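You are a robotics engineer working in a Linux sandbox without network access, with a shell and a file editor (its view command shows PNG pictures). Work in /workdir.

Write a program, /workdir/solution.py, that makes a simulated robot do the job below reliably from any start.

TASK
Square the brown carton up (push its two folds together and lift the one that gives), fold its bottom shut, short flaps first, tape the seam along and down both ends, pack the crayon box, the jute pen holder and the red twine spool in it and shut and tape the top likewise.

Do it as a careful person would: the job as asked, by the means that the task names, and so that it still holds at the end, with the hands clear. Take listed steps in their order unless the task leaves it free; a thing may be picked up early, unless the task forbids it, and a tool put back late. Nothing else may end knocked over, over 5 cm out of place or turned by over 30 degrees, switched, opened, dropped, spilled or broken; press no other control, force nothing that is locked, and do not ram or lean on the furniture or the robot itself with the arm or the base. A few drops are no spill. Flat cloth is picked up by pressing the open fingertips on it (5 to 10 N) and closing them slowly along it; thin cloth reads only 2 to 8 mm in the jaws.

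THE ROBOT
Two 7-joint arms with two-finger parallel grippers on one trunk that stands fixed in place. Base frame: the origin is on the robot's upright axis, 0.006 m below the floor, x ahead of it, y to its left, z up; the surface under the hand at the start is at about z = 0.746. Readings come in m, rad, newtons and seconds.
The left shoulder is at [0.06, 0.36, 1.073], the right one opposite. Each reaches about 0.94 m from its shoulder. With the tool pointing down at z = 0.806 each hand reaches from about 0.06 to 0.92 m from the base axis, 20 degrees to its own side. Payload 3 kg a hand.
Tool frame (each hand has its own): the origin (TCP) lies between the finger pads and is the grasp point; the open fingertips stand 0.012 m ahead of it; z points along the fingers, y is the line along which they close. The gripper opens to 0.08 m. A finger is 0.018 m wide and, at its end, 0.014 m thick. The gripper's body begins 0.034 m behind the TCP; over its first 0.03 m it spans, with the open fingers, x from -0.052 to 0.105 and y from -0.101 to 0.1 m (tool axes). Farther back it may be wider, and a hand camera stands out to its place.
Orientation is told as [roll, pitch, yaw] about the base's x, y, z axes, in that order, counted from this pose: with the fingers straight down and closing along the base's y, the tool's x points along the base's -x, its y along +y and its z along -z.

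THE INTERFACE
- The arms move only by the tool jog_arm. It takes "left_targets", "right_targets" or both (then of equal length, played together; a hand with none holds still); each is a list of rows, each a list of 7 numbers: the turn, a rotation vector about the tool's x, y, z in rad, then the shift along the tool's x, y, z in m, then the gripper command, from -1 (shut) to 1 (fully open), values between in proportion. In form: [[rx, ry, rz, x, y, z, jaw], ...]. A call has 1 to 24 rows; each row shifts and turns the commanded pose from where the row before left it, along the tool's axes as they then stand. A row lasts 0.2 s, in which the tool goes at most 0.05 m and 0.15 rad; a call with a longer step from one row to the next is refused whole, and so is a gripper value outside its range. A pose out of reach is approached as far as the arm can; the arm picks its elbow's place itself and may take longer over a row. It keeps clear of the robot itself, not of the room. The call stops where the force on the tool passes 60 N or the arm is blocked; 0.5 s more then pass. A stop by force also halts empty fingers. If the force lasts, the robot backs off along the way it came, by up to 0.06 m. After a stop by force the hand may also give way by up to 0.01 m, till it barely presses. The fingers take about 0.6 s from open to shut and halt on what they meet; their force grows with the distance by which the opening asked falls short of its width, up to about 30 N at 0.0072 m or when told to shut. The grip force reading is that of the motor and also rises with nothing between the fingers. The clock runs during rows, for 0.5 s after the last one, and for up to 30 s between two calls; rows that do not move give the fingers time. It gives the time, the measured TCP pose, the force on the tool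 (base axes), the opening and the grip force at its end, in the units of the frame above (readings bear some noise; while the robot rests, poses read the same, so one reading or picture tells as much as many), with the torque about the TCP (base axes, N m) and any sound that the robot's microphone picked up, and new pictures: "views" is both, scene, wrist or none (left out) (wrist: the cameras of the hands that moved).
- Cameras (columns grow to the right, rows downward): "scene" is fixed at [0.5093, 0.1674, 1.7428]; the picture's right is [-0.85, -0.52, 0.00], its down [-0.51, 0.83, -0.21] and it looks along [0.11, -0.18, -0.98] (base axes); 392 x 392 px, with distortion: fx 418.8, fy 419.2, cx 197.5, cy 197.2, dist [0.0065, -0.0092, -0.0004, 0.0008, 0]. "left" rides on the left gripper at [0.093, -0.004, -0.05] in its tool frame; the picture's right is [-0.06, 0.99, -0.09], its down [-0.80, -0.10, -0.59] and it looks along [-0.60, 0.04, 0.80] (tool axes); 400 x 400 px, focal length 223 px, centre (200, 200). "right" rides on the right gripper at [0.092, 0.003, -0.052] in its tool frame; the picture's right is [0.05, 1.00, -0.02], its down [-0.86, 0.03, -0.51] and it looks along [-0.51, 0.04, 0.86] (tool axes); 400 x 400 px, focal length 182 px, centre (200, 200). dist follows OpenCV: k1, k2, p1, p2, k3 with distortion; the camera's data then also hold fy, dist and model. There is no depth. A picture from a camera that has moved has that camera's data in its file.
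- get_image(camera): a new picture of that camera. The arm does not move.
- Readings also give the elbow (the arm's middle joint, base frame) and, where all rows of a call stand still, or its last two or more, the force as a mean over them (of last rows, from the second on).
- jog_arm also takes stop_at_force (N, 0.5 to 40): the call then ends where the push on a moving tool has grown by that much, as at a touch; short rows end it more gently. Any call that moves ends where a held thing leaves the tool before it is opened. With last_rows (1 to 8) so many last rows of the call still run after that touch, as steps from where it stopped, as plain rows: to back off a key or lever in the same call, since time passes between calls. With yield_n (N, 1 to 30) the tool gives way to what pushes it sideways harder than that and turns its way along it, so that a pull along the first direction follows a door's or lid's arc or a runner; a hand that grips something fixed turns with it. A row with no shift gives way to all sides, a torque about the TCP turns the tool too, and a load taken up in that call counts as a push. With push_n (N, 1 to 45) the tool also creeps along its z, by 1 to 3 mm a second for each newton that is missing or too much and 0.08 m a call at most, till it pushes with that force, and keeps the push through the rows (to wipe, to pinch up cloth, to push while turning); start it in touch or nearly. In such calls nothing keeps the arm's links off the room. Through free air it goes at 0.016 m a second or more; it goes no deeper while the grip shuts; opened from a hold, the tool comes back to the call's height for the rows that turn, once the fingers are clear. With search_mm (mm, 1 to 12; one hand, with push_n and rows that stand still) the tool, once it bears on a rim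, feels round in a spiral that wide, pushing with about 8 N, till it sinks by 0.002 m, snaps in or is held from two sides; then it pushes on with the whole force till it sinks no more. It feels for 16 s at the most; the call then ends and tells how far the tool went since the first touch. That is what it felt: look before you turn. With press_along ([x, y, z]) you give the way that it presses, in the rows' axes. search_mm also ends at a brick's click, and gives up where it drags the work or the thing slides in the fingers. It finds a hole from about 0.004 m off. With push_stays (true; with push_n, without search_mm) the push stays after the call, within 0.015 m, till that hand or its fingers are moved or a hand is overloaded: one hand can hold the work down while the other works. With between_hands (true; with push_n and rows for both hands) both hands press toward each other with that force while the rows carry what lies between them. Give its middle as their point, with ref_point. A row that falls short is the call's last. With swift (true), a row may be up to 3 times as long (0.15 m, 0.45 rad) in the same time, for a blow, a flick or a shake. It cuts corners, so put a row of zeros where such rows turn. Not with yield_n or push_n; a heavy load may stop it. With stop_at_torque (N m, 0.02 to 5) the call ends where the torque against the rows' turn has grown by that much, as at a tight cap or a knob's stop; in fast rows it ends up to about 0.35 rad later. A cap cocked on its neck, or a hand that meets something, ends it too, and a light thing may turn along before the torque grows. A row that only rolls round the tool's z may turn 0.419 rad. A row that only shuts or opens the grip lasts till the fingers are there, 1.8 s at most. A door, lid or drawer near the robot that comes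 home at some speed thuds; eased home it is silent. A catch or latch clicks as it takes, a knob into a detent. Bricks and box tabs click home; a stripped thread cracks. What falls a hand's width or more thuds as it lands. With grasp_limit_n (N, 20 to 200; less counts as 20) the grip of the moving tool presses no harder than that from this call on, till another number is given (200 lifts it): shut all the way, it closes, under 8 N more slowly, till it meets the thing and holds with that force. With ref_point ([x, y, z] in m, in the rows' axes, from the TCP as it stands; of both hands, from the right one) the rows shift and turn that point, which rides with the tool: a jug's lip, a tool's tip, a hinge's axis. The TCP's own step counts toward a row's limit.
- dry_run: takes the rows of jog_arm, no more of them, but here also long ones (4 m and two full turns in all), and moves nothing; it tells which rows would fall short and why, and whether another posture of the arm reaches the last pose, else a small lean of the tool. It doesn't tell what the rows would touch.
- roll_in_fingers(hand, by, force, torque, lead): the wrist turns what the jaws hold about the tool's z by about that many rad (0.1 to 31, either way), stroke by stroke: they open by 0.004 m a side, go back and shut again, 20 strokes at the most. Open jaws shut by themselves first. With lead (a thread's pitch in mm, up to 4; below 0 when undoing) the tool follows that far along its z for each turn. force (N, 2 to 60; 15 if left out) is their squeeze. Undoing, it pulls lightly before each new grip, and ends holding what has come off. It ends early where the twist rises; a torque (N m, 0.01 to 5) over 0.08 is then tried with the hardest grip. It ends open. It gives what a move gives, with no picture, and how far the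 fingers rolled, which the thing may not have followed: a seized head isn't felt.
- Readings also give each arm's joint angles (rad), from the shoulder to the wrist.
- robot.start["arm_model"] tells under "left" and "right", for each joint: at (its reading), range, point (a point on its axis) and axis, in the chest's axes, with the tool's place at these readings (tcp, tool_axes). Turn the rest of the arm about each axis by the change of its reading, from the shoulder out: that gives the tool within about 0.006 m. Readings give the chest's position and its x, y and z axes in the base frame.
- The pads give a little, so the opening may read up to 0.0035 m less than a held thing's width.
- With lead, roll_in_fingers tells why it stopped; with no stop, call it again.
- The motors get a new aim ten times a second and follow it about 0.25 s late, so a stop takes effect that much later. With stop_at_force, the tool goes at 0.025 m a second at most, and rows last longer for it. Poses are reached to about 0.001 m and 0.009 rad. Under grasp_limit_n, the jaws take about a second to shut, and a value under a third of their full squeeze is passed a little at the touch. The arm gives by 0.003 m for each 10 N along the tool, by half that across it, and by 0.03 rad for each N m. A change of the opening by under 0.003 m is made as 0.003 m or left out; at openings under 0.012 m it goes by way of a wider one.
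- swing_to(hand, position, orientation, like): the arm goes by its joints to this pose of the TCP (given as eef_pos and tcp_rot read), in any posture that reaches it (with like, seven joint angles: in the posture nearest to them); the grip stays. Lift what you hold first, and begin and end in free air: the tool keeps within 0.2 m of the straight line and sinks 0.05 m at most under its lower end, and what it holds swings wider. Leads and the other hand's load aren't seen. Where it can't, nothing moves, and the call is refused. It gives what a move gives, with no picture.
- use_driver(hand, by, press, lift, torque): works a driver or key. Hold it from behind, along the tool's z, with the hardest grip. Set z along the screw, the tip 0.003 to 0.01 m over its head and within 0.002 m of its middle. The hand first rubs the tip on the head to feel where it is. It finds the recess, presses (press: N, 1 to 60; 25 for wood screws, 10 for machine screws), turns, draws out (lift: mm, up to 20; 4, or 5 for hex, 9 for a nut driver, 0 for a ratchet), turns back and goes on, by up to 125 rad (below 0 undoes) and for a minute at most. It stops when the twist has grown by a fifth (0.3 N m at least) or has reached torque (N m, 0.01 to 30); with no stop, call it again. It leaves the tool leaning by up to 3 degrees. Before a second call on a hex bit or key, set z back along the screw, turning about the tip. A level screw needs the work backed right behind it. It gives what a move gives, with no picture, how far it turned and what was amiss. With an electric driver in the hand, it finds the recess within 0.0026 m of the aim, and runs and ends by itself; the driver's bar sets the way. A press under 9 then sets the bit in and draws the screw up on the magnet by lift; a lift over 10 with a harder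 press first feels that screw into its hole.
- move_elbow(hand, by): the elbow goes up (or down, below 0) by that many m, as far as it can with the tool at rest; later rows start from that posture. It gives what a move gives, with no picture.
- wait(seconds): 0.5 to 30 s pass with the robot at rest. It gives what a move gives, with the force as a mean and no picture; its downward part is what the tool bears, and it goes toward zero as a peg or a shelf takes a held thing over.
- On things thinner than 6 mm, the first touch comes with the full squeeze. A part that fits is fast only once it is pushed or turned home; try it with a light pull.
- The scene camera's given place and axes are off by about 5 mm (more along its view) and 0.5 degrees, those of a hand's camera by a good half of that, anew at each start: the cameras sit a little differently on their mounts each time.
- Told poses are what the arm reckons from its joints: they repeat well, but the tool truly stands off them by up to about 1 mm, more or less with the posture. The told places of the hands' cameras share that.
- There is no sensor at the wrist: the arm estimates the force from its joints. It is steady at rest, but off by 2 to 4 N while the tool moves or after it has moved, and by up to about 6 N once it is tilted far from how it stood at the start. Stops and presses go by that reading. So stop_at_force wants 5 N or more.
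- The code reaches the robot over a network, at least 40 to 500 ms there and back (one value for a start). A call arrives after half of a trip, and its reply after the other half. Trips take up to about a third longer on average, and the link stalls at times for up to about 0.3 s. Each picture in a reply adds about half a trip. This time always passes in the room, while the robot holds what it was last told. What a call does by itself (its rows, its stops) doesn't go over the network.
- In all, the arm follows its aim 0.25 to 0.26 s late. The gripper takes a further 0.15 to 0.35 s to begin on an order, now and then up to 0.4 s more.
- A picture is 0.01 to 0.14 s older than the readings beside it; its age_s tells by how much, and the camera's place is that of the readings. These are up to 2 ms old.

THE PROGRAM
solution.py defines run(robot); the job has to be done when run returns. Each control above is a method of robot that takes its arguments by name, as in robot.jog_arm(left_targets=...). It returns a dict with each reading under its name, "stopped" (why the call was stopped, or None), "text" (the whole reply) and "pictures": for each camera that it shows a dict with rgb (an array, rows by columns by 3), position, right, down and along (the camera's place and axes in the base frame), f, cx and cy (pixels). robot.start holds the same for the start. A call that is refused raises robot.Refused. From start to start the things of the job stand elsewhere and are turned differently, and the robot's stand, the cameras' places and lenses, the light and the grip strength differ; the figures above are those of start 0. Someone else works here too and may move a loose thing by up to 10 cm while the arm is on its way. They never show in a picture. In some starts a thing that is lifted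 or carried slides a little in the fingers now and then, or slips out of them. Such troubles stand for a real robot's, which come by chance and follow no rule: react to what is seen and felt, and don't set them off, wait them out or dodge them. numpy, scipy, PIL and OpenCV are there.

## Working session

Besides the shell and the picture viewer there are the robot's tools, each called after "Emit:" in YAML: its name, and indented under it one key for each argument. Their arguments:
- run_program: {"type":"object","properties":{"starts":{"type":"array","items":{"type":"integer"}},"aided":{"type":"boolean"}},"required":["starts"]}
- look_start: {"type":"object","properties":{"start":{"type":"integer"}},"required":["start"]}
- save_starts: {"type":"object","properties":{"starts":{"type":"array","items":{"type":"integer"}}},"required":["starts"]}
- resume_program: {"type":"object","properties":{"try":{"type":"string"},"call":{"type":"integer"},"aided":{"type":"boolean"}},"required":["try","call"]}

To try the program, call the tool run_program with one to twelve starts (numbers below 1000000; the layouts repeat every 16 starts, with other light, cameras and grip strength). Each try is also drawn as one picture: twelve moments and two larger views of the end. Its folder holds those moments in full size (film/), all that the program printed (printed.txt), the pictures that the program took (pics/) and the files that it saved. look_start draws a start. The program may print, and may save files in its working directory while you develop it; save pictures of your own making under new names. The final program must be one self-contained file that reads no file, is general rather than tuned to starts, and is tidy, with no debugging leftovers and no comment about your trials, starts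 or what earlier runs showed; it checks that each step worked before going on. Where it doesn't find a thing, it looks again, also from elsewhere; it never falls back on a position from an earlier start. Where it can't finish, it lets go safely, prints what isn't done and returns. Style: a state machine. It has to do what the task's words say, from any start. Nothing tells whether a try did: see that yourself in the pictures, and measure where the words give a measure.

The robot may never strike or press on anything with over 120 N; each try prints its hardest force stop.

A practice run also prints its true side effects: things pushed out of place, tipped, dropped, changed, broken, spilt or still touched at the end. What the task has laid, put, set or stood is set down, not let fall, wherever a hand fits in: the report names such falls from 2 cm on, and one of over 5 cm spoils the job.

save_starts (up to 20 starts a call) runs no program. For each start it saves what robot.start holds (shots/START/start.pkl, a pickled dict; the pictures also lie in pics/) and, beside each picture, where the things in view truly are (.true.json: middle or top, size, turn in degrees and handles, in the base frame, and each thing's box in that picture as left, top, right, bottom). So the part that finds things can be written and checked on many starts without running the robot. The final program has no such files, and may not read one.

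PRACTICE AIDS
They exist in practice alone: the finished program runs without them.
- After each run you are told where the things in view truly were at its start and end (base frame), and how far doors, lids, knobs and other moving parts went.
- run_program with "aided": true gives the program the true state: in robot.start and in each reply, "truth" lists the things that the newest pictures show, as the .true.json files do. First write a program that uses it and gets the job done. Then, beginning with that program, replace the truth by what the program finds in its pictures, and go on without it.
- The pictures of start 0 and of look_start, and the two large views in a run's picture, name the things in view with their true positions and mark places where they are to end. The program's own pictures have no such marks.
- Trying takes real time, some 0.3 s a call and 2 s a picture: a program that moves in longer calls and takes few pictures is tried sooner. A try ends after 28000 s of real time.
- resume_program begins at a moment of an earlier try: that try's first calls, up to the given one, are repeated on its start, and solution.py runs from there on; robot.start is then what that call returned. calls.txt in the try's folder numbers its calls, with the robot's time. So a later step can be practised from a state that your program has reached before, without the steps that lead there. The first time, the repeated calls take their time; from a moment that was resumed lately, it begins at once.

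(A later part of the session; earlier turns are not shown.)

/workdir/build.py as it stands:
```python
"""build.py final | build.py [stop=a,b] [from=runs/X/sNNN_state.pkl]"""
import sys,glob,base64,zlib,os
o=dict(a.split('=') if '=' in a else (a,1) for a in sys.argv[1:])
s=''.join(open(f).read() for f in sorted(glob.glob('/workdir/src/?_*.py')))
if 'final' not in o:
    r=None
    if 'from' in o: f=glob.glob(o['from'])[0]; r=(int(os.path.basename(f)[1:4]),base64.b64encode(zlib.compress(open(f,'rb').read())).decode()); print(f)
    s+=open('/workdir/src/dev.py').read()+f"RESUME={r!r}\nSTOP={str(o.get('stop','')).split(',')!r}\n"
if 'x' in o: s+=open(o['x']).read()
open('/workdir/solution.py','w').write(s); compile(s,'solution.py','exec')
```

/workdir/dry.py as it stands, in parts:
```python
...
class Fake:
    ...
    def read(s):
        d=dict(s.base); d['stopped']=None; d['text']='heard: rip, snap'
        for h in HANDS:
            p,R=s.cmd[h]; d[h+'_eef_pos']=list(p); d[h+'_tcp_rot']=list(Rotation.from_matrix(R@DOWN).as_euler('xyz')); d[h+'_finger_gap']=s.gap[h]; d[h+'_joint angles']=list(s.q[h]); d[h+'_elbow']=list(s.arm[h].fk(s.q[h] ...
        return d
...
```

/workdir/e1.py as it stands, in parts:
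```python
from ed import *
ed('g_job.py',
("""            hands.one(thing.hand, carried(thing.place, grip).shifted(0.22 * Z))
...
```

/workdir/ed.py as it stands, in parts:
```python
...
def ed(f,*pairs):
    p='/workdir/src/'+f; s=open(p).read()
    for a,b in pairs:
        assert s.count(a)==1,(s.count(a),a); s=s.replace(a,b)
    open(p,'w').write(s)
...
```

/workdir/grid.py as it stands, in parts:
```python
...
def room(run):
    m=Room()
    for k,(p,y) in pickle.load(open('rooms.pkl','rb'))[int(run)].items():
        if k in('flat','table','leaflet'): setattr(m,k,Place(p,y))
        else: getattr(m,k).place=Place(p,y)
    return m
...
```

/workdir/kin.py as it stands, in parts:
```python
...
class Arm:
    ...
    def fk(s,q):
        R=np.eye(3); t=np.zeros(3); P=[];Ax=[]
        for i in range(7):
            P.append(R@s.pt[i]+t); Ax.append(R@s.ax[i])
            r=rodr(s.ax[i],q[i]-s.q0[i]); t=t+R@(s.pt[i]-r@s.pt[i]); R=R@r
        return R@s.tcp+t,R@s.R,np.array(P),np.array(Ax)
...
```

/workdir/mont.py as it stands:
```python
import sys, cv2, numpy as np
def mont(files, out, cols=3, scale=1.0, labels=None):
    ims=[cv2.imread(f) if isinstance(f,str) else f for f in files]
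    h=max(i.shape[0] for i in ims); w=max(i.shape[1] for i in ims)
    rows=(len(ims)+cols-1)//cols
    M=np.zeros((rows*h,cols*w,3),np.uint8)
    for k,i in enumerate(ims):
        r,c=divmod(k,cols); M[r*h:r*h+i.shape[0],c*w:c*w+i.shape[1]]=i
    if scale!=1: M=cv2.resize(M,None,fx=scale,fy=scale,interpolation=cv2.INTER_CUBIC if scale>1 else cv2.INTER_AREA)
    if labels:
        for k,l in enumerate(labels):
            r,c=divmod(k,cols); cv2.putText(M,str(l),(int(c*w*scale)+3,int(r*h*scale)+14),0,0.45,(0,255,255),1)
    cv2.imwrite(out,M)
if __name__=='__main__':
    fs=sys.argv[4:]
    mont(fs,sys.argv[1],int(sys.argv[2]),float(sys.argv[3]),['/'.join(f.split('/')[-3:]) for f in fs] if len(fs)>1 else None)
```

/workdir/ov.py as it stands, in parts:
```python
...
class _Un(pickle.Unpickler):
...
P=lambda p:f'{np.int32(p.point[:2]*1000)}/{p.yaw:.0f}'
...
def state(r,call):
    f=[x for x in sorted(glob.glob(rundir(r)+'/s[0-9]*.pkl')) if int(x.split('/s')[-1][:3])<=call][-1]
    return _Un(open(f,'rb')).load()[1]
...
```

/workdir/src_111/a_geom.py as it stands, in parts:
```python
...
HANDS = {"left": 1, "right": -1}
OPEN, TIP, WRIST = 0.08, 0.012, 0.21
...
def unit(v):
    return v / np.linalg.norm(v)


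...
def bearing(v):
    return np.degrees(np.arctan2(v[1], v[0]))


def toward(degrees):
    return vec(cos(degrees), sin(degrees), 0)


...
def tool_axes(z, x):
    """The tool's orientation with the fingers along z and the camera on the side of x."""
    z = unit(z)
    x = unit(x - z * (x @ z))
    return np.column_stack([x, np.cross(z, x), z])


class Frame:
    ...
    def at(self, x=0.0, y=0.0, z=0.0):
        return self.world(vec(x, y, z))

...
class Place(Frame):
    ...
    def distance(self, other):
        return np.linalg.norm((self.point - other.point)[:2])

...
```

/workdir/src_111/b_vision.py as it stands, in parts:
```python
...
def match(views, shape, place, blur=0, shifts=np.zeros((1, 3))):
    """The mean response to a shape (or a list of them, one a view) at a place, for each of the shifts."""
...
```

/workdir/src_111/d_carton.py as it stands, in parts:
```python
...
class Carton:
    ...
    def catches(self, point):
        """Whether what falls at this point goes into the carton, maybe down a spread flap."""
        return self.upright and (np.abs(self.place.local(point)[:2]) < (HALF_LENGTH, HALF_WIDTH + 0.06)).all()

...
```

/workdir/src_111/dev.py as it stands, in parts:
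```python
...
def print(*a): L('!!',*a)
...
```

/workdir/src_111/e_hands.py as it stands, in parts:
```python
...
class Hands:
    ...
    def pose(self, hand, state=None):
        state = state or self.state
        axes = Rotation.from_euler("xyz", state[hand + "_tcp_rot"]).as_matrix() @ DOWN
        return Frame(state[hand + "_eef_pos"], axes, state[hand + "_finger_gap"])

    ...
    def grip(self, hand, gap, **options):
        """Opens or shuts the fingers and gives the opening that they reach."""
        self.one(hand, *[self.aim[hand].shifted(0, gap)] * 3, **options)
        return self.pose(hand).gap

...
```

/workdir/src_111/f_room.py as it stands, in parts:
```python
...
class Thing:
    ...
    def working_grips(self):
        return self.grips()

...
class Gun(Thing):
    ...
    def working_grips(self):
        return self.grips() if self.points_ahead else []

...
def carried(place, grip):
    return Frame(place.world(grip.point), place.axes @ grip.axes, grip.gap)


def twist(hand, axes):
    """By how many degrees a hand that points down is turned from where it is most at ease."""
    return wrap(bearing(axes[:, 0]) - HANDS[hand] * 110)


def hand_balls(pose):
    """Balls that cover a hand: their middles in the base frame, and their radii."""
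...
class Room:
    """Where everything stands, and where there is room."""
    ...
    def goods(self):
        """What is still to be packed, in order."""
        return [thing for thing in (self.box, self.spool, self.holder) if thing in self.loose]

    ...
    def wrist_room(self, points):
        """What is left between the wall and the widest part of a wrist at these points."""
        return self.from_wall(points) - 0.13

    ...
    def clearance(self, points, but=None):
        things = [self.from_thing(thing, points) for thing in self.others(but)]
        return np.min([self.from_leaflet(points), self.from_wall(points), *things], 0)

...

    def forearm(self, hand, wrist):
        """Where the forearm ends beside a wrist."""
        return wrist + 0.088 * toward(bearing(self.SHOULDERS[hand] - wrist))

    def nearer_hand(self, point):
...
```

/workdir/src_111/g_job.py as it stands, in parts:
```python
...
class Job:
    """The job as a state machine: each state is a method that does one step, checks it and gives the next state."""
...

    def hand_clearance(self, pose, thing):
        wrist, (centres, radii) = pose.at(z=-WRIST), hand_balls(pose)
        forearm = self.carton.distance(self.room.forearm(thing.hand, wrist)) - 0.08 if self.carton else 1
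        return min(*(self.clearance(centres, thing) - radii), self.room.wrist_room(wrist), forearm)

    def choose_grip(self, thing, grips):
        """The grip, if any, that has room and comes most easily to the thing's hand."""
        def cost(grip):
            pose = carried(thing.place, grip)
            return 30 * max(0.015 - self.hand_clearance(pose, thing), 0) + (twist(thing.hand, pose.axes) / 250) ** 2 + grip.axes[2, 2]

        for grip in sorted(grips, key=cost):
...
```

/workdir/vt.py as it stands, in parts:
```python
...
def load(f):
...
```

```bash
cd /workdir && sed -n 36,60p src/dev.py | cut -c1-220; sed -n 1,14p ov.py | cut -c1-220
```

```text
                if abs(v-s.__dict__.get('o'+n,0)).max()>(3.5 if new else 1): o.append(x); s.__dict__['o'+n]=v
        return ' '.join(o)
P=lambda p:f'{I(p.point*1000)}/{p.yaw:.1f}'
class _Un(pickle.Unpickler):
    def persistent_load(s,k): return globals()[k]
class _Pk(pickle.Pickler):
    def persistent_id(s,o): return o.__name__ if isinstance(o,type) and globals().get(o.__name__) is o and o.__module__==Job.__module__ else None
def run(robot):
    spy=Spy(robot,RESUME[0] if RESUME else 0)
    mv=Hands.move
    def move(h,ways,*a,**k):
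        n=len(h.heard); r=None
        try: r=mv(h,ways,*a,**k); return r
        finally:
            f=sys._getframe(1)
            while f.f_code.co_name in('one','both','grip','through','roll','move'): f=f.f_back
            o=f'  {spy.n} {f.f_code.co_name}:{f.f_lineno}'
            for c in ways:
                p=h.pose(c); t=ways[c][-1]; o+=f" | {c[0]} {I(p.point*1000)} "+(f"e={I((p.point-t.point)*1000)} r={np.degrees(np.linalg.norm(h.row(p,t)[:3])):.0f} " if np.abs(np.array(h.row(p,t)[:6])*(.1,.1,.1,1,1,1)).ma
            L(o,h.heard[n:].replace('heard: ',''),(h.state['stopped'] or '').replace('stopped in ','').replace('the force on the tool ','')[:60],spy.truth(True),*[l for l in h.state['text'].splitlines() if not l.startswi
    Hands.move=move
    def spyon(o,name,fmt):
        f=o[name] if isinstance(o,dict) else getattr(o,name)
        def g(*a,**k): r=f(*a,**k); L('  >',spy.n,name,fmt(r,*a)); return r
        o.__setitem__(name,g) if isinstance(o,dict) else setattr(o,name,g)
"""offline vision helpers on saved runs"""
import warnings;warnings.simplefilter('ignore')
import sys,glob,pickle,time,numpy as np
exec(''.join(open(f).read() for f in sorted(glob.glob('src/?_*.py'))))
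from mont import mont
np.set_printoptions(precision=3,suppress=True,linewidth=170)
class _Un(pickle.Unpickler):
    def persistent_load(s,k): return globals()[k]
P=lambda p:f'{np.int32(p.point[:2]*1000)}/{p.yaw:.0f}'
def rundir(r): return glob.glob(f'runs/{r}')[0]
def state(r,call):
    f=[x for x in sorted(glob.glob(rundir(r)+'/s[0-9]*.pkl')) if int(x.split('/s')[-1][:3])<=call][-1]
    return _Un(open(f,'rb')).load()[1]
def view(r,n):
```

```bash
cd /workdir && cat > t.py <<'E'
from ov import *
import re
from kin import Arm
st=pickle.load(open(sorted(glob.glob('shots/*/start.pkl'))[0],'rb'))
A={h:Arm(st,h) for h in HANDS}
out=[]
for d in sorted(glob.glob('runs/1[01][0-9]_*')+glob.glob('runs/098_*')):
    try: L=open(d+'/log.txt').read().splitlines(); J={int(l.split()[0]):re.findall(r'\[.*?\]',l) for l in open(d+'/joints.txt')}
    except Exception: continue
    seen=set()
    for l in L:
        m=re.match(r'\s+(\d+) (take|put):\d+ \| (\w)',l)
        if not m: continue
        n=int(m[1]); h='left' if m[3]=='l' else 'right'
        try: S=state(d[5:],n)
        except Exception: continue
        S=S if isinstance(S,dict) else S.__dict__
        c=S.get('carton')
        if c is None or n not in J: continue
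        q=np.array(eval(J[n][0 if h=='left' else 2])); p,R,Pp,Ax=A[h].fk(q)
        if c.catches(p): continue
        key=(m[2],tuple(np.round(p,1)))
        if key in seen: continue
        seen.add(key)
        w=p-WRIST*R[:,2]
        out.append((float(c.distance(Pp[4])),float(c.distance(S['room'].forearm(h,w))),d[5:],int(d.split('start')[1])%16,n,m[2],h,p.round(2)))
out.sort(key=lambda o:o[0])
for o in out[:32]: print('%.3f %.3f'%o[:2],*o[2:])
print(len(out))
E
python3 t.py
```

```text
0.080 0.092 098_start136 8 297 take right [ 0.61 -0.43  0.76]
0.095 0.109 107_start121 9 337 take left [0.7  0.26 0.77]
0.095 0.097 111_start121 9 326 take left [0.67 0.08 0.8 ]
0.097 0.100 101_start105 9 298 take left [0.67 0.08 0.8 ]
0.103 0.113 110_start137 9 266 take left [0.7  0.25 0.77]
0.108 0.118 111_start121 9 265 take left [0.71 0.26 0.77]
0.109 0.099 110_start149 5 242 take left [0.66 0.2  0.77]
0.110 0.118 101_start105 9 256 take left [0.7  0.25 0.77]
0.120 0.104 106_start184 8 292 take right [ 0.74 -0.2   0.77]
0.123 0.107 111_start216 8 333 take right [ 0.74 -0.18  0.77]
0.123 0.108 110_start200 8 339 take right [ 0.74 -0.2   0.77]
0.125 0.109 098_start136 8 447 take right [ 0.74 -0.2   0.77]
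0.129 0.100 098_start92 12 234 take left [0.54 0.29 0.77]
0.131 0.108 101_start152 8 312 take right [ 0.74 -0.19  0.77]
0.133 0.144 110_start142 14 263 take left [0.5  0.25 0.77]
0.134 0.095 103_start111 15 256 take left [0.54 0.26 0.76]
0.135 0.126 107_start141 13 292 take left [0.78 0.22 0.77]
0.137 0.096 111_start159 15 251 take left [0.54 0.27 0.77]
0.138 0.101 110_start143 15 261 take left [0.54 0.27 0.77]
0.139 0.101 106_start127 15 255 take left [0.54 0.28 0.77]
0.140 0.117 106_start124 12 254 take left [0.54 0.29 0.77]
0.142 0.117 103_start108 12 256 take left [0.54 0.29 0.77]
0.142 0.129 103_start168 8 293 take right [ 0.77 -0.26  0.77]
0.143 0.131 098_start93 13 288 take left [0.78 0.22 0.77]
0.143 0.118 107_start140 12 282 take left [0.54 0.29 0.77]
0.143 0.135 111_start157 13 234 take left [0.78 0.22 0.77]
0.143 0.119 111_start156 12 258 take left [0.54 0.29 0.77]
0.144 0.133 106_start125 13 231 take left [0.78 0.22 0.77]
0.147 0.142 106_start128 0 267 take left [0.72 0.26 0.77]
0.149 0.142 106_start117 5 231 take left [0.71 0.26 0.77]
0.150 0.161 107_start132 4 335 take left [0.5  0.18 0.79]
0.151 0.159 101_start100 4 212 take right [ 0.77 -0.21  0.76]
637
```

```bash
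cd /workdir && python3 - <<'E'
s=open('t.py').read()
s=s.replace("out.append((float(c.distance(Pp[4])),","o=toward(bearing(Room.SHOULDERS[h]-w)); z=R[:,2]; E.append([np.linalg.norm(Pp[4]-S['room'].forearm(h,w))]+[np.linalg.norm(Pp[4]-w-.088*unit(v-z*(v@z))) for v in (o,o+.5*Z,o+Z,o+1.5*Z)]);out.append((float(c.distance(Pp[4])),").replace("out=[]","out=[];E=[]").replace("for o in out[:32]: print('%.3f %.3f'%o[:2],*o[2:])","print(np.percentile(E,[50,90,99,100],axis=0))")
open('t2.py','w').write(s)
E
python3 t2.py; grep -n "def tool_axes" -A6 src/a_geom.py; grep -n LEANS src/f_room.py | head -2
```

```text
[[0.012 0.011 0.009 0.008 0.008]
 [0.041 0.037 0.03  0.028 0.028]
 [0.064 0.064 0.05  0.046 0.055]
 [0.071 0.071 0.054 0.061 0.068]]
637
49:def tool_axes(z, x):
50-    """The tool's orientation with the fingers along z and the camera on the side of x."""
51-    z = unit(z)
52-    x = unit(x - z * (x @ z))
53-    return np.column_stack([x, np.cross(z, x), z])
54-
55-
1:LEANS = (-20, 0, 25, 45)
77:    def grips(self, leans=LEANS, off_middle=0.0, depth=0.004):
```

```bash
cd /workdir && cat > t.py <<'E'
from ov import *
def newc(self,pose,thing):
    wrist,(centres,radii)=pose.at(z=-WRIST),hand_balls(pose)
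    o=toward(bearing(Room.SHOULDERS[thing.hand]-wrist))+.5*Z
    f=(self.carton.distance(wrist+.088*tool_axes(pose.axes[:,2],o)[:,0])-0.11)/3
    return min(*(self.clearance(centres, thing) - radii), self.room.wrist_room(wrist), f)
old=Job.hand_clearance
class H: reaches=lambda *a:True
for f in sorted(glob.glob('runs/11[01]_*/s*_pack.pkl')+glob.glob('runs/10[13]_*/s*_pack.pkl')):
    S=_Un(open(f,'rb')).load()[1]; j=Job.__new__(Job); j.__dict__.update(S); j.hands=H()
    if not j.room.goods: continue
    t=j.room.goods[0]; r=[]
    for fn in (old,newc):
        Job.hand_clearance=fn; g=j.choose_grip(t,t.working_grips())
        if g is None: r.append(None); continue
        p=carried(t.place,g); c,rad=hand_balls(p); r.append((round(twist(t.hand,p.axes)),round(old(j,p,t),3),round(newc(j,p,t),3),round((j.clearance(c,t)-rad).min(),3)))
    if r[0]!=r[1]: print(f[5:-9],int(f.split('start')[1].split('/')[0])%16,t.name,P(t.place),*[tuple(map(float,x)) if x else None for x in r])
E
python3 t.py
```

```text
Traceback (most recent call last):
  File "/workdir/t.py", line 10, in <module>
    S=_Un(open(f,'rb')).load()[1]; j=Job.__new__(Job); j.__dict__.update(S); j.hands=H()
      ^^^
NameError: name '_Un' is not defined. Did you mean: 'GUN'?
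```

```bash
cd /workdir && sed -i '1a from ov import _Un' t.py && python3 t.py
```

```text
101_start105/s247 9 crayon box [675 242]/26 (-84.0, 0.04, 0.003, 0.063) (96.0, 0.032, 0.006, 0.032)
101_start105/s289 9 pen holder [665  80]/-5 (-70.0, 0.019, -0.003, 0.024) (-55.0, 0.01, -0.004, 0.01)
101_start152/s303 8 twine spool [ 742 -196]/-39 (-4.0, 0.021, 0.006, 0.065) (-34.0, 0.021, 0.015, 0.051)
101_start95/s253 15 twine spool [539 257]/-0 (25.0, 0.024, 0.006, 0.034) (55.0, 0.037, 0.016, 0.037)
103_start108/s247 12 twine spool [540 290]/5 (0.0, 0.016, 0.008, 0.016) (-30.0, 0.022, 0.016, 0.022)
103_start111/s247 15 twine spool [540 259]/-1 (9.0, 0.016, 0.003, 0.03) (54.0, 0.04, 0.017, 0.04)
103_start168/s275 8 twine spool [ 741 -193]/-38 (12.0, 0.015, 0.004, 0.068) (-78.0, 0.049, 0.018, 0.066)
110_start137/s257 9 crayon box [672 238]/26 (-84.0, 0.03, 0.0, 0.03) (96.0, 0.03, 0.004, 0.03)
110_start143/s252 15 twine spool [536 272]/-0 (25.0, 0.02, 0.005, 0.032) (55.0, 0.036, 0.015, 0.036)
110_start200/s330 8 twine spool [ 739 -196]/-38 (12.0, 0.015, 0.004, 0.063) (-48.0, 0.015, 0.015, 0.058)
111_start121/s256 9 crayon box [675 241]/28 (-82.0, 0.037, 0.002, 0.062) (98.0, 0.029, 0.005, 0.029)
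111_start121/s275 9 crayon box [675 240]/27 (-83.0, 0.039, 0.003, 0.06) (97.0, 0.027, 0.006, 0.027)
111_start121/s317 9 pen holder [667  83]/-5 (-70.0, 0.018, -0.003, 0.024) (-40.0, -0.002, -0.005, -0.002)
111_start156/s249 12 twine spool [544 296]/4 (-1.0, 0.025, 0.008, 0.025) (-31.0, 0.028, 0.016, 0.028)
111_start159/s242 15 twine spool [538 274]/-1 (9.0, 0.015, 0.003, 0.03) (54.0, 0.041, 0.016, 0.041)
111_start216/s324 8 twine spool [ 734 -180]/-38 (12.0, 0.015, 0.003, 0.063) (-48.0, 0.015, 0.015, 0.051)
```

```bash
cd /workdir && python3 - <<'E'
from ed import *
ed('g_job.py',('''    def hand_clearance(self, pose, thing):
        wrist, (centres, radii) = pose.at(z=-WRIST), hand_balls(pose)
        forearm = self.carton.distance(self.room.forearm(thing.hand, wrist)) - 0.08 if self.carton else 1
        return min(*(self.clearance(centres, thing) - radii), self.room.wrist_room(wrist), forearm)
''','''    def forearm_clearance(self, pose, hand):
        return self.carton.distance(self.room.forearm(hand, pose.at(z=-WRIST), pose.axes[:, 2])) - 0.08 if self.carton else 1

    def hand_clearance(self, pose, thing):
        centres, radii = hand_balls(pose)
        return min(*(self.clearance(centres, thing) - radii), self.room.wrist_room(pose.at(z=-WRIST)),
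                   self.forearm_clearance(pose, thing.hand))
'''),('''            return 30 * max(0.015 - self.hand_clearance(pose, thing), 0) + (twist(thing.hand, pose.axes) / 250) ** 2 + grip.axes[2, 2]
''','''            tight = 30 * max(0.015 - self.hand_clearance(pose, thing), 0) + 7 * max(0.05 - self.forearm_clearance(pose, thing.hand), 0)
            return tight + (twist(thing.hand, pose.axes) / 250) ** 2 + grip.axes[2, 2]
'''))
ed('f_room.py',('''    def forearm(self, hand, wrist):
        """Where the forearm ends beside a wrist."""
        return wrist + 0.088 * toward(bearing(self.SHOULDERS[hand] - wrist))
''','''    def forearm(self, hand, wrist, fingers=-Z):
        """Where the forearm ends beside a wrist whose fingers point this way."""
        return wrist + 0.088 * tool_axes(fingers, toward(bearing(self.SHOULDERS[hand] - wrist)) + Z / 2)[:, 0]
'''))
E
cat > t.py <<'E'
from ov import *
from ov import _Un
G={}; exec(''.join(open(f).read() for f in sorted(glob.glob('src_111/?_*.py'))),G)
class _U2(pickle.Unpickler):
    def persistent_load(s,k): return G[k]
class H: reaches=lambda *a:True
for f in sorted(glob.glob('runs/11[01]_*/s*_pack.pkl')+glob.glob('runs/10[1367]_*/s*_pack.pkl')):
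    r=[]
    for U,J in ((_U2,G['Job']),(_Un,Job)):
        S=U(open(f,'rb')).load()[1]; j=J.__new__(J); j.__dict__.update(S); j.hands=H()
        if not j.room.goods: r=[0,0]; break
        t=j.room.goods[0]; g=j.choose_grip(t,t.working_grips())
        if g is None: r.append(None); continue
        p=carried(t.place,g); c,rad=hand_balls(p); r.append((round(twist(t.hand,p.axes)),round((j.clearance(c,t)-rad).min(),3)))
    if r[0]!=r[1]: print(f[5:-9],int(f.split('start')[1].split('/')[0])%16,t.name,P(t.place),*[tuple(map(float,x)) if x else None for x in r],round(j.forearm_clearance(p,t.hand),3))
E
python3 t.py; ls runs/107_start121/s*pack*
```

```text
101_start105/s247 9 crayon box [675 242]/26 (-84.0, 0.063) (96.0, 0.032) 0.048
101_start152/s303 8 twine spool [ 742 -196]/-39 (-4.0, 0.065) (-19.0, 0.059) 0.064
103_start111/s247 15 twine spool [540 259]/-1 (9.0, 0.03) (24.0, 0.037) 0.05
106_start127/s246 15 twine spool [539 275]/-1 (24.0, 0.033) (39.0, 0.034) 0.06
107_start121/s328 9 crayon box [675 242]/28 (-82.0, 0.017) (98.0, 0.017) 0.041
107_start121/s357 9 crayon box [675 240]/27 (-83.0, 0.018) (97.0, 0.015) 0.042
107_start121/s378 9 crayon box [673 239]/28 (-82.0, 0.018) (98.0, 0.014) 0.04
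107_start121/s407 9 crayon box [672 240]/28 (-82.0, 0.017) (98.0, 0.014) 0.038
110_start137/s257 9 crayon box [672 238]/26 (-84.0, 0.03) (96.0, 0.03) 0.041
110_start143/s252 15 twine spool [536 272]/-0 (25.0, 0.032) (40.0, 0.032) 0.058
110_start200/s330 8 twine spool [ 739 -196]/-38 (12.0, 0.063) (-48.0, 0.058) 0.092
111_start121/s256 9 crayon box [675 241]/28 (-82.0, 0.062) (98.0, 0.029) 0.046
111_start121/s275 9 crayon box [675 240]/27 (-83.0, 0.06) (97.0, 0.027) 0.047
111_start159/s242 15 twine spool [538 274]/-1 (9.0, 0.03) (24.0, 0.037) 0.05
111_start216/s324 8 twine spool [ 734 -180]/-38 (12.0, 0.063) (-48.0, 0.051) 0.087
runs/107_start121/s328_pack.pkl
runs/107_start121/s357_pack.pkl
runs/107_start121/s378_pack.pkl
runs/107_start121/s407_pack.pkl
```

```bash
cd /workdir && python3 build.py from=runs/107_start121/s328_pack.pkl stop=raise_long; head -3 runs/107_start121/calls.txt | cut -c1-100
```

```text
runs/107_start121/s328_pack.pkl
1 3.0 s jog_arm
2 3.1 s get_image
3 3.4 s get_image
```

Emit:
resume_program:
  try: "107_start121"
  call: 328

```text
start 121: the program ran to its end; ended at 743 s after 63 calls; force stops 2, the hardest at 73 N; side effects: none; picture: runs/112_start121/film.png
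truly, at the start (base frame, m): crayon box middle [0.675, 0.24, 0.754], turned -153.0 degrees; brown carton inside top [0.447, -0.053, 0.82], turned -87.0 degrees; jute pen holder middle [0.54, 0.223, 0.777], turned 162.0 degrees; red twine spool middle [0.486, 0.124, 0.763], turned -13.0 degrees; brown carton back top flap middle [0.594, -0.195, 0.752], turned to 0.0 degrees (shut 90.0, open 0.0); brown carton back wall middle [0.503, -0.2, 0.752], turned to 178.0 degrees (shut 90.0, open 0.0); brown carton right top flap middle [0.592, -0.23, 0.746], turned to -0.0 degrees (shut 90.0, open 0.0); brown carton right wall middle [0.505, -0.236, 0.746], turned to 2.0 degrees (shut 90.0, open 0.0); brown carton front top flap middle [0.585, -0.045, 0.743], turned to 0.0 degrees (shut 90.0, open 0.0); carton leaflet middle [0.833, -0.125, 0.874], turned -95.0 degrees; brown carton left top flap middle [0.579, -0.01, 0.75], turned to 0.0 degrees (shut 90.0, open 0.0); brown carton back bottom flap middle [0.412, -0.206, 0.752], turned to 0.0 degrees (shut 90.0, open 0.0); brown carton left wall middle [0.492, -0.016, 0.75], turned to 2.0 degrees (shut 90.0, open 0.0); brown carton right bottom flap middle [0.417, -0.24, 0.746], turned to -0.0 degrees (shut 90.0, open 0.0); red tape gun middle [0.536, -0.422, 0.77], turned 64.0 degrees; brown carton front bottom flap middle [0.403, -0.056, 0.743], turned to 0.0 degrees (shut 90.0, open 0.0)
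truly, at the end (base frame, m): brown carton middle [0.441, 0.116, 0.796], turned 12.0 degrees; crayon box middle [0.459, 0.042, 0.758], turned 101.0 degrees; jute pen holder middle [0.467, 0.011, 0.807], turned 104.0 degrees; red twine spool middle [0.453, 0.074, 0.793], turned -74.0 degrees; brown carton front top flap middle [0.435, 0.144, 0.874], turned to -49.0 degrees (shut 90.0, open 0.0); brown carton back top flap middle [0.485, -0.061, 0.875], turned to -48.8 degrees (shut 90.0, open 0.0); brown carton left top flap middle [0.351, 0.018, 0.884], turned to 0.4 degrees (shut 90.0, open 0.0); brown carton back wall middle [0.479, -0.033, 0.796], turned to 92.5 degrees (shut 90.0, open 0.0); brown carton left wall middle [0.351, 0.018, 0.796], turned to 87.5 degrees (shut 90.0, open 0.0); brown carton right top flap middle [0.57, 0.064, 0.884], turned to -0.0 degrees (shut 90.0, open 0.0); brown carton left bottom flap middle [0.388, 0.028, 0.747], turned to 89.9 degrees (shut 90.0, open 0.0); brown carton front bottom flap middle [0.449, 0.078, 0.743], turned to 90.2 degrees (shut 90.0, open 0.0); brown carton back bottom flap middle [0.471, 0.004, 0.743], turned to 90.2 degrees (shut 90.0, open 0.0); brown carton right wall middle [0.57, 0.064, 0.796], turned to 87.5 degrees (shut 90.0, open 0.0); brown carton right bottom flap middle [0.533, 0.055, 0.747], turned to 89.9 degrees (shut 90.0, open 0.0)
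truly, parts that move: brown carton back top flap turns from 90 (shut) to 0 (open) degrees: 0 at the start, -97.7 to 1.6 on the way, -48.8 at the end; brown carton back wall turns from 90 (shut) to 0 (open) degrees: 178 at the start, 87.3 to 178 on the way, 92.5 at the end; brown carton right top flap turns from 90 (shut) to 0 (open) degrees: -0 at the start, -0 to -0 on the way, -0 at the end; brown carton right wall turns from 90 (shut) to 0 (open) degrees: 2 at the start, 2 to 92.7 on the way, 87.5 at the end; brown carton front top flap turns from 90 (shut) to 0 (open) degrees: 0 at the start, -97.6 to 2.1 on the way, -49 at the end; brown carton left top flap turns from 90 (shut) to 0 (open) degrees: 0 at the start, 0 to 0.4 on the way, 0.4 at the end; brown carton back bottom flap turns from 90 (shut) to 0 (open) degrees: 0 at the start, -0.1 to 90.3 on the way, 90.2 at the end; brown carton left wall turns from 90 (shut) to 0 (open) degrees: 2 at the start, 2 to 92.7 on the way, 87.5 at the end
```

```bash
cd /workdir && grep -E "!!|leant|take|==" runs/112_start121/log.txt | cut -c1-140; python3 build.py final; wc solution.py; python3 -m pyflakes solution.py 2>&1 | head; python3 - <<'E'
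import ast,re,collections
s=open('/workdir/solution.py').read(); t=ast.parse(s)
names=set()
for n in ast.walk(t):
    if isinstance(n,(ast.FunctionDef,ast.ClassDef)): names.add(n.name)
    if isinstance(n,ast.Name) and isinstance(n.ctx,ast.Store): names.add(n.id)
    if isinstance(n,ast.Attribute) and isinstance(n.ctx,ast.Store): names.add(n.attr)
    if isinstance(n,ast.alias): names.add(n.asname or n.name)
    if isinstance(n,ast.arg): names.add(n.arg)
c=collections.Counter(re.findall(r'\w+',s))
print([n for n in names if c[n]<2]); print(max(map(len,s.splitlines())))
print(re.findall(r'.*\b(?:open\(|pickle|truth|debug|trial|start \d|layout).*',s))
E
```

```text
== 328 pack t=640 
  337 take:1247 | l 644,225,765 F=0,-1,2 g=72   
  338 take:1250 | l 644,225,765 F=1,0,2 g=48   
== 349 pack t=675 
  358 take:1247 | l 653,107,774 F=-1,-2,1 g=74   
  359 take:1250 | l 653,107,774 F=0,-1,2 g=51   
== 370 pack t=708 
  379 take:1247 | l 618,377,803 F=-1,-2,2 g=80   
  380 take:1250 | l 617,377,803 F=0,-2,2 g=56   
== 391 pack t=742 
== 391 raise_long t=742 
!! Not done: shutting and taping the top, putting the tape gun back
== end 391 
 1827 10693 92226 solution.py
python3.13: No module named pyflakes
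[]
135
[]
```

```bash
cd /workdir && cp -r src src_113 && cp solution.py final_113.py; tail -120 solution.py
```

```text
    def lost_hold(self):
        slipped = "left the tool" in (self.hands.state["stopped"] or "")
        return self.held and (slipped or self.hands.pose(self.held.hand).gap < self.held.width / 2)

    def let_go(self):
        """Takes the hands back out of the work, which also sets down what they hold where it was taken."""
        if self.lost_hold():
            self.lost = self.lost or self.held
            self.lost.place = Place((*self.hands.pose(self.held.hand).point[:2], self.room.table.point[2]))
            self.hands.trail.clear()
        self.hands.retrace()
        self.held = None
        for hand in HANDS:
            pose, clear = self.hands.aim[hand], self.hands.robot.start[hand + "_eef_pos"][2] - 0.05
            with suppress(Setback):
                self.hands.one(hand, pose.shifted(max(clear - pose.point[2], 0) * Z))
        self.hands.trail.clear()

    def set_right(self, thing, form):
        """Takes a tumbled thing to a free place and lets it down on its foot."""
        def through(at, way, **pace):
            return self.hands.one(form.hand, *(self.room.within_reach(form.hand, carried(at, pose)) for pose in way), **pace)

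        up, down = form.ways(self.take(form))
        place = self.room.parking(thing, down[0], down[-1])
        through(form.place, up, step=0.02, spin=0.1)
        through(place, down[:1], step=0.02, spin=0.1)
        if through(place, down[:-1], step=0.01, stop_at_force=20):
            raise Setback(f"the {thing.name} does not lie down")
        self.put(carried(place, down[-1]), place)

    def draw_near(self, form):
        """Drags a gun that lies out of reach a little way toward its home: by its handle, or else under the fingertips."""
        hands, hand = self.hands, form.hand
        grip = self.take(form, form.far_grips) if self.choose_grip(form, form.far_grips()) else self.approach(form, form.presses)
        homeward = bearing(self.gun_home.point - form.place.point)
        pull = max((0.09 * toward(homeward + off) for off in (0, -25, 25, -50, 50)),
                   key=lambda shift: min(0.02, *self.clearance(form.hull() + shift, form)))
        nearer = Place(form.place.point + pull, form.place.yaw)
        if self.held:
            return self.put(carried(nearer, grip), nearer)
        hands.one(hand, carried(form.place, grip).shifted(0.012 * Z), step=0.01)
        if not hands.one(hand, hands.aim[hand].shifted(-0.022 * Z), step=0.001, stop_at_force=6):
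            raise Setback(f"the fingertips did not meet the {form.name}")
        pose = hands.pose(hand).shifted(-0.004 * Z, grip.gap)
        hands.one(hand, pose, pose.shifted(pull), pose.shifted(pull + 0.02 * Z), step=0.006)
        hands.one(hand, pose.shifted(pull + 0.2 * Z))
        form.place = nearer

    def retrieve(self):
        """Finds a thing that has slipped out or been moved, and sets it where it can be taken and is out of the way."""
        room, thing = self.room, self.lost
        form = self.hunt(thing)
        if form is None:
            if thing is room.gun or not (self.carton and self.carton.catches(thing.place.point)):
                raise Setback(f"the {thing.name} is not to be seen")
            room.loose.remove(thing)
        else:
            if thing is not room.gun and room.stretch(thing.hand, thing.place.at(z=0.3)) > 0.78:
                thing.hand = form.hand = room.nearer_hand(thing.place.point)
            self.make_way(thing.hand)
            if not self.choose_grip(form, form.grips()):
                self.draw_near(form)
                return self.retrieve
            if form is not thing:
                self.set_right(thing, form)
                return self.retrieve
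            for other in room.loose:
                if room.in_the_way(other) or (other is thing and not self.choose_grip(thing, thing.working_grips())):
                    self.park(other)
        self.lost = None
        return self.recover

    def recover(self):
        """Looks how things stand and gives the state that goes on from there."""
        if self.room.work is None:
            return self.survey
        carton = self.carton and self.see_carton()
        unchecked = carton and carton.shut and carton.side not in self.taped
        if self.lost and not (unchecked and self.setbacks["retrieve"] > 1):
            return self.retrieve
        if unchecked:
            return self.check_tape
        if carton is None:
            return self.make_room
        if carton.stance == "across":
            return self.turn_along if carton.short_level else self.square_again
        if carton.stance != "along":
            return self.stand_up if carton.stance == "lying" else self.set_upright
        if carton.shut:
            return self.tidy_up if carton.upright else self.tip_on_end
        if carton.upright and self.room.goods:
            return self.spread if max(carton.flaps[LONG]) > -35 else self.pack
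        if min(carton.flaps[LONG]) < -20:
            return self.raise_long
        return self.fold_long if carton.short_level or min(carton.flaps[LONG]) > 25 else self.turn_across

    def run(self, state=None):
        state = state or self.survey
        for _ in range(100):
            state = state and self.step(state)
        done = {"squaring the carton": self.carton and self.carton.stance != "lying",
                "shutting and taping the bottom": "bottom" in self.taped,
                **{f"packing the {thing.name}": False for thing in self.room.goods},
                "shutting and taping the top": "top" in self.taped,
                "putting the tape gun back": self.gun_home is None or self.gun_at_home()}
        print("Done." if all(done.values()) else "Not done: " + ", ".join(step for step in done if not done[step]))

    def step(self, state):
        try:
            return state()
        except Setback as setback:
            print(f"{state.__name__}: {setback}")
            self.setbacks[state.__name__] += 0.5 if self.lost_hold() else 1
            self.let_go()
            return self.recover if self.setbacks[state.__name__] < 4 else None


def run(robot):
    Job(robot).run()
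```

Emit:
run_program:
  starts: [1000,1001,1002,1003,1004,1005,1006,1007,1008,1009,1010,1011]

```text
start 1000: the program ran to its end; ended at 910 s after 456 calls; force stops 0; side effects: none; picture: runs/113_start1000/film.png
truly, at the start (base frame, m): brown carton middle [0.493, -0.445, 0.733], turned -132.0 degrees; crayon box middle [0.751, -0.341, 0.742], turned -10.0 degrees; brown carton inside top [0.458, -0.413, 0.81], turned -132.0 degrees; jute pen holder middle [0.569, -0.279, 0.765], turned 153.0 degrees; red twine spool middle [0.693, -0.146, 0.753], turned 11.0 degrees; brown carton back wall middle [0.392, -0.556, 0.742], turned to 178.0 degrees (shut 90.0, open 0.0); brown carton right wall middle [0.368, -0.582, 0.735], turned to 2.0 degrees (shut 90.0, open 0.0); brown carton back bottom flap middle [0.324, -0.494, 0.742], turned to 0.0 degrees (shut 90.0, open 0.0); brown carton back top flap middle [0.46, -0.617, 0.742], turned to 0.0 degrees (shut 90.0, open 0.0); brown carton right bottom flap middle [0.304, -0.523, 0.735], turned to -0.0 degrees (shut 90.0, open 0.0); brown carton right top flap middle [0.433, -0.64, 0.735], turned to -0.0 degrees (shut 90.0, open 0.0); brown carton front bottom flap middle [0.425, -0.383, 0.733], turned to 0.0 degrees (shut 90.0, open 0.0); brown carton left wall middle [0.516, -0.419, 0.739], turned to 2.0 degrees (shut 90.0, open 0.0); brown carton front top flap middle [0.56, -0.506, 0.733], turned to 0.0 degrees (shut 90.0, open 0.0); brown carton left bottom flap middle [0.451, -0.36, 0.739], turned to 0.0 degrees (shut 90.0, open 0.0); brown carton left top flap middle [0.581, -0.477, 0.739], turned to 0.0 degrees (shut 90.0, open 0.0)
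truly, at the end (base frame, m): brown carton middle [0.55, -0.183, 0.786], turned 2.0 degrees; brown carton left top flap middle [0.481, -0.261, 0.835], turned to 90.0 degrees (shut 90.0, open 0.0); brown carton front top flap middle [0.551, -0.222, 0.839], turned to 90.3 degrees (shut 90.0, open 0.0); brown carton back top flap middle [0.559, -0.298, 0.839], turned to 90.3 degrees (shut 90.0, open 0.0); brown carton back wall middle [0.56, -0.337, 0.786], turned to 92.6 degrees (shut 90.0, open 0.0); brown carton left wall middle [0.443, -0.263, 0.786], turned to 87.4 degrees (shut 90.0, open 0.0)
truly, parts that move: brown carton back wall turns from 90 (shut) to 0 (open) degrees: 178 at the start, 86 to 178 on the way, 92.6 at the end; brown carton right wall turns from 90 (shut) to 0 (open) degrees: 2 at the start, 2 to 94 on the way, 87.4 at the end; brown carton back bottom flap turns from 90 (shut) to 0 (open) degrees: 0 at the start, -0.2 to 90.3 on the way, 90 at the end; brown carton back top flap turns from 90 (shut) to 0 (open) degrees: 0 at the start, -97.2 to 90.3 on the way, 90.3 at the end; brown carton right bottom flap turns from 90 (shut) to 0 (open) degrees: -0 at the start, -0 to 170.1 on the way, 89.7 at the end; brown carton right top flap turns from 90 (shut) to 0 (open) degrees: -0 at the start, -0.1 to 171.2 on the way, 90.1 at the end; brown carton front bottom flap turns from 90 (shut) to 0 (open) degrees: 0 at the start, 0 to 90.3 on the way, 90 at the end; brown carton left wall turns from 90 (shut) to 0 (open) degrees: 2 at the start, 2 to 94 on the way, 87.4 at the end
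Done.

start 1001: the program ran to its end; ended at 884 s after 466 calls; force stops 0; side effects: none; picture: runs/113_start1001/film.png
truly, at the start (base frame, m): brown carton middle [0.494, -0.051, 0.743], turned -87.0 degrees; crayon box middle [0.675, 0.24, 0.754], turned -153.0 degrees; brown carton inside top [0.447, -0.053, 0.82], turned -87.0 degrees; jute pen holder middle [0.54, 0.223, 0.777], turned 162.0 degrees; red twine spool middle [0.486, 0.124, 0.763], turned -13.0 degrees; brown carton back top flap middle [0.594, -0.195, 0.752], turned to 0.0 degrees (shut 90.0, open 0.0); brown carton back wall middle [0.503, -0.2, 0.752], turned to 178.0 degrees (shut 90.0, open 0.0); red tape gun middle [0.536, -0.422, 0.77], turned 64.0 degrees; carton leaflet middle [0.833, -0.125, 0.874], turned -95.0 degrees; brown carton back bottom flap middle [0.412, -0.206, 0.752], turned to 0.0 degrees (shut 90.0, open 0.0); brown carton front top flap middle [0.585, -0.045, 0.743], turned to 0.0 degrees (shut 90.0, open 0.0); brown carton left top flap middle [0.579, -0.01, 0.75], turned to 0.0 degrees (shut 90.0, open 0.0); brown carton left wall middle [0.492, -0.016, 0.75], turned to 2.0 degrees (shut 90.0, open 0.0); brown carton front bottom flap middle [0.403, -0.056, 0.743], turned to 0.0 degrees (shut 90.0, open 0.0); brown carton left bottom flap middle [0.405, -0.021, 0.75], turned to 0.0 degrees (shut 90.0, open 0.0)
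truly, at the end (base frame, m): brown carton middle [0.471, 0.107, 0.796], turned -6.0 degrees; brown carton left top flap middle [0.393, 0.04, 0.845], turned to 90.6 degrees (shut 90.0, open 0.0); brown carton front top flap middle [0.467, 0.069, 0.849], turned to 90.4 degrees (shut 90.0, open 0.0); brown carton back top flap middle [0.466, -0.008, 0.849], turned to 90.3 degrees (shut 90.0, open 0.0); brown carton back wall middle [0.462, -0.046, 0.796], turned to 92.5 degrees (shut 90.0, open 0.0); brown carton left wall middle [0.355, 0.042, 0.796], turned to 87.5 degrees (shut 90.0, open 0.0)
truly, parts that move: brown carton back top flap turns from 90 (shut) to 0 (open) degrees: 0 at the start, -97.5 to 90.4 on the way, 90.3 at the end; brown carton back wall turns from 90 (shut) to 0 (open) degrees: 178 at the start, 84.7 to 178 on the way, 92.5 at the end; brown carton back bottom flap turns from 90 (shut) to 0 (open) degrees: 0 at the start, 0 to 90.4 on the way, 90 at the end; brown carton front top flap turns from 90 (shut) to 0 (open) degrees: 0 at the start, -97 to 90.4 on the way, 90.4 at the end; brown carton left top flap turns from 90 (shut) to 0 (open) degrees: 0 at the start, 0 to 171.6 on the way, 90.6 at the end; brown carton left wall turns from 90 (shut) to 0 (open) degrees: 2 at the start, 2 to 95.3 on the way, 87.5 at the end; brown carton front bottom flap turns from 90 (shut) to 0 (open) degrees: 0 at the start, 0 to 90.4 on the way, 90 at the end; brown carton left bottom flap turns from 90 (shut) to 0 (open) degrees: 0 at the start, 0 to 172 on the way, 89.7 at the end
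pack: stopped in row 4 (left hand): the held thing left the tool; the commanded pose is now the measured one
Done.

start 1002: the program ran to its end; ended at 784 s after 394 calls; force stops 0; side effects: none; picture: runs/113_start1002/film.png
truly, at the start (base frame, m): brown carton middle [0.576, 0.106, 0.739], turned -81.0 degrees; crayon box middle [0.722, 0.372, 0.75], turned -163.0 degrees; brown carton inside top [0.529, 0.098, 0.816], turned -81.0 degrees; jute pen holder middle [0.534, 0.365, 0.775], turned -175.0 degrees; red twine spool middle [0.553, 0.463, 0.759], turned 148.0 degrees; brown carton back wall middle [0.6, -0.042, 0.748], turned to 178.0 degrees (shut 90.0, open 0.0); brown carton back top flap middle [0.69, -0.028, 0.748], turned to 0.0 degrees (shut 90.0, open 0.0); brown carton back bottom flap middle [0.51, -0.057, 0.748], turned to 0.0 degrees (shut 90.0, open 0.0); brown carton right wall middle [0.605, -0.077, 0.741], turned to 2.0 degrees (shut 90.0, open 0.0); brown carton left wall middle [0.57, 0.14, 0.746], turned to 2.0 degrees (shut 90.0, open 0.0); brown carton front top flap middle [0.666, 0.12, 0.739], turned to 0.0 degrees (shut 90.0, open 0.0); brown carton front bottom flap middle [0.485, 0.091, 0.739], turned to 0.0 degrees (shut 90.0, open 0.0); brown carton right top flap middle [0.692, -0.063, 0.741], turned to -0.0 degrees (shut 90.0, open 0.0); brown carton right bottom flap middle [0.519, -0.091, 0.741], turned to -0.0 degrees (shut 90.0, open 0.0); brown carton left top flap middle [0.656, 0.154, 0.746], turned to 0.0 degrees (shut 90.0, open 0.0); brown carton left bottom flap middle [0.484, 0.126, 0.746], turned to 0.0 degrees (shut 90.0, open 0.0)
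truly, at the end (base frame, m): brown carton middle [0.569, 0.088, 0.792], turned -13.0 degrees; brown carton left top flap middle [0.484, 0.03, 0.841], turned to 90.4 degrees (shut 90.0, open 0.0); brown carton front top flap middle [0.561, 0.051, 0.845], turned to 90.4 degrees (shut 90.0, open 0.0); brown carton back top flap middle [0.55, -0.026, 0.845], turned to 90.3 degrees (shut 90.0, open 0.0); brown carton left wall middle [0.446, 0.037, 0.792], turned to 87.4 degrees (shut 90.0, open 0.0); brown carton back wall middle [0.542, -0.063, 0.792], turned to 92.6 degrees (shut 90.0, open 0.0); brown carton right top flap middle [0.627, -0.005, 0.841], turned to 91.0 degrees (shut 90.0, open 0.0); brown carton right wall middle [0.664, -0.012, 0.792], turned to 87.4 degrees (shut 90.0, open 0.0)
truly, parts that move: brown carton back wall turns from 90 (shut) to 0 (open) degrees: 178 at the start, 81.8 to 178 on the way, 92.6 at the end; brown carton back top flap turns from 90 (shut) to 0 (open) degrees: 0 at the start, -97.6 to 90.4 on the way, 90.3 at the end; brown carton back bottom flap turns from 90 (shut) to 0 (open) degrees: 0 at the start, 0 to 90.3 on the way, 90 at the end; brown carton right wall turns from 90 (shut) to 0 (open) degrees: 2 at the start, 2 to 98.2 on the way, 87.4 at the end; brown carton left wall turns from 90 (shut) to 0 (open) degrees: 2 at the start, 2 to 98.2 on the way, 87.4 at the end; brown carton front top flap turns from 90 (shut) to 0 (open) degrees: 0 at the start, -96.3 to 90.4 on the way, 90.4 at the end; brown carton front bottom flap turns from 90 (shut) to 0 (open) degrees: 0 at the start, 0 to 90.3 on the way, 90 at the end; brown carton right top flap turns from 90 (shut) to 0 (open) degrees: -0 at the start, -0 to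 172 on the way, 91 at the end
Done.

start 1003: the program ran to its end; ended at 780 s after 411 calls; force stops 0; side effects: none; picture: runs/113_start1003/film.png
truly, at the start (base frame, m): brown carton middle [0.604, 0.11, 0.74], turned -91.0 degrees; crayon box middle [0.735, 0.303, 0.75], turned -153.0 degrees; brown carton inside top [0.557, 0.11, 0.817], turned -91.0 degrees; jute pen holder middle [0.598, 0.411, 0.771], turned 32.0 degrees; red twine spool middle [0.477, 0.39, 0.76], turned 40.0 degrees; brown carton left bottom flap middle [0.517, 0.146, 0.747], turned to 0.0 degrees (shut 90.0, open 0.0); brown carton back bottom flap middle [0.511, -0.039, 0.75], turned to 0.0 degrees (shut 90.0, open 0.0); brown carton right bottom flap middle [0.515, -0.075, 0.743], turned to -0.0 degrees (shut 90.0, open 0.0); brown carton front bottom flap middle [0.513, 0.11, 0.74], turned to 0.0 degrees (shut 90.0, open 0.0); brown carton left wall middle [0.604, 0.145, 0.747], turned to 2.0 degrees (shut 90.0, open 0.0); brown carton back wall middle [0.603, -0.04, 0.75], turned to 178.0 degrees (shut 90.0, open 0.0); brown carton right wall middle [0.602, -0.076, 0.743], turned to 2.0 degrees (shut 90.0, open 0.0); brown carton left top flap middle [0.692, 0.144, 0.747], turned to 0.0 degrees (shut 90.0, open 0.0); brown carton back top flap middle [0.694, -0.041, 0.75], turned to 0.0 degrees (shut 90.0, open 0.0); brown carton right top flap middle [0.69, -0.076, 0.743], turned to -0.0 degrees (shut 90.0, open 0.0); brown carton front top flap middle [0.695, 0.109, 0.74], turned to 0.0 degrees (shut 90.0, open 0.0)
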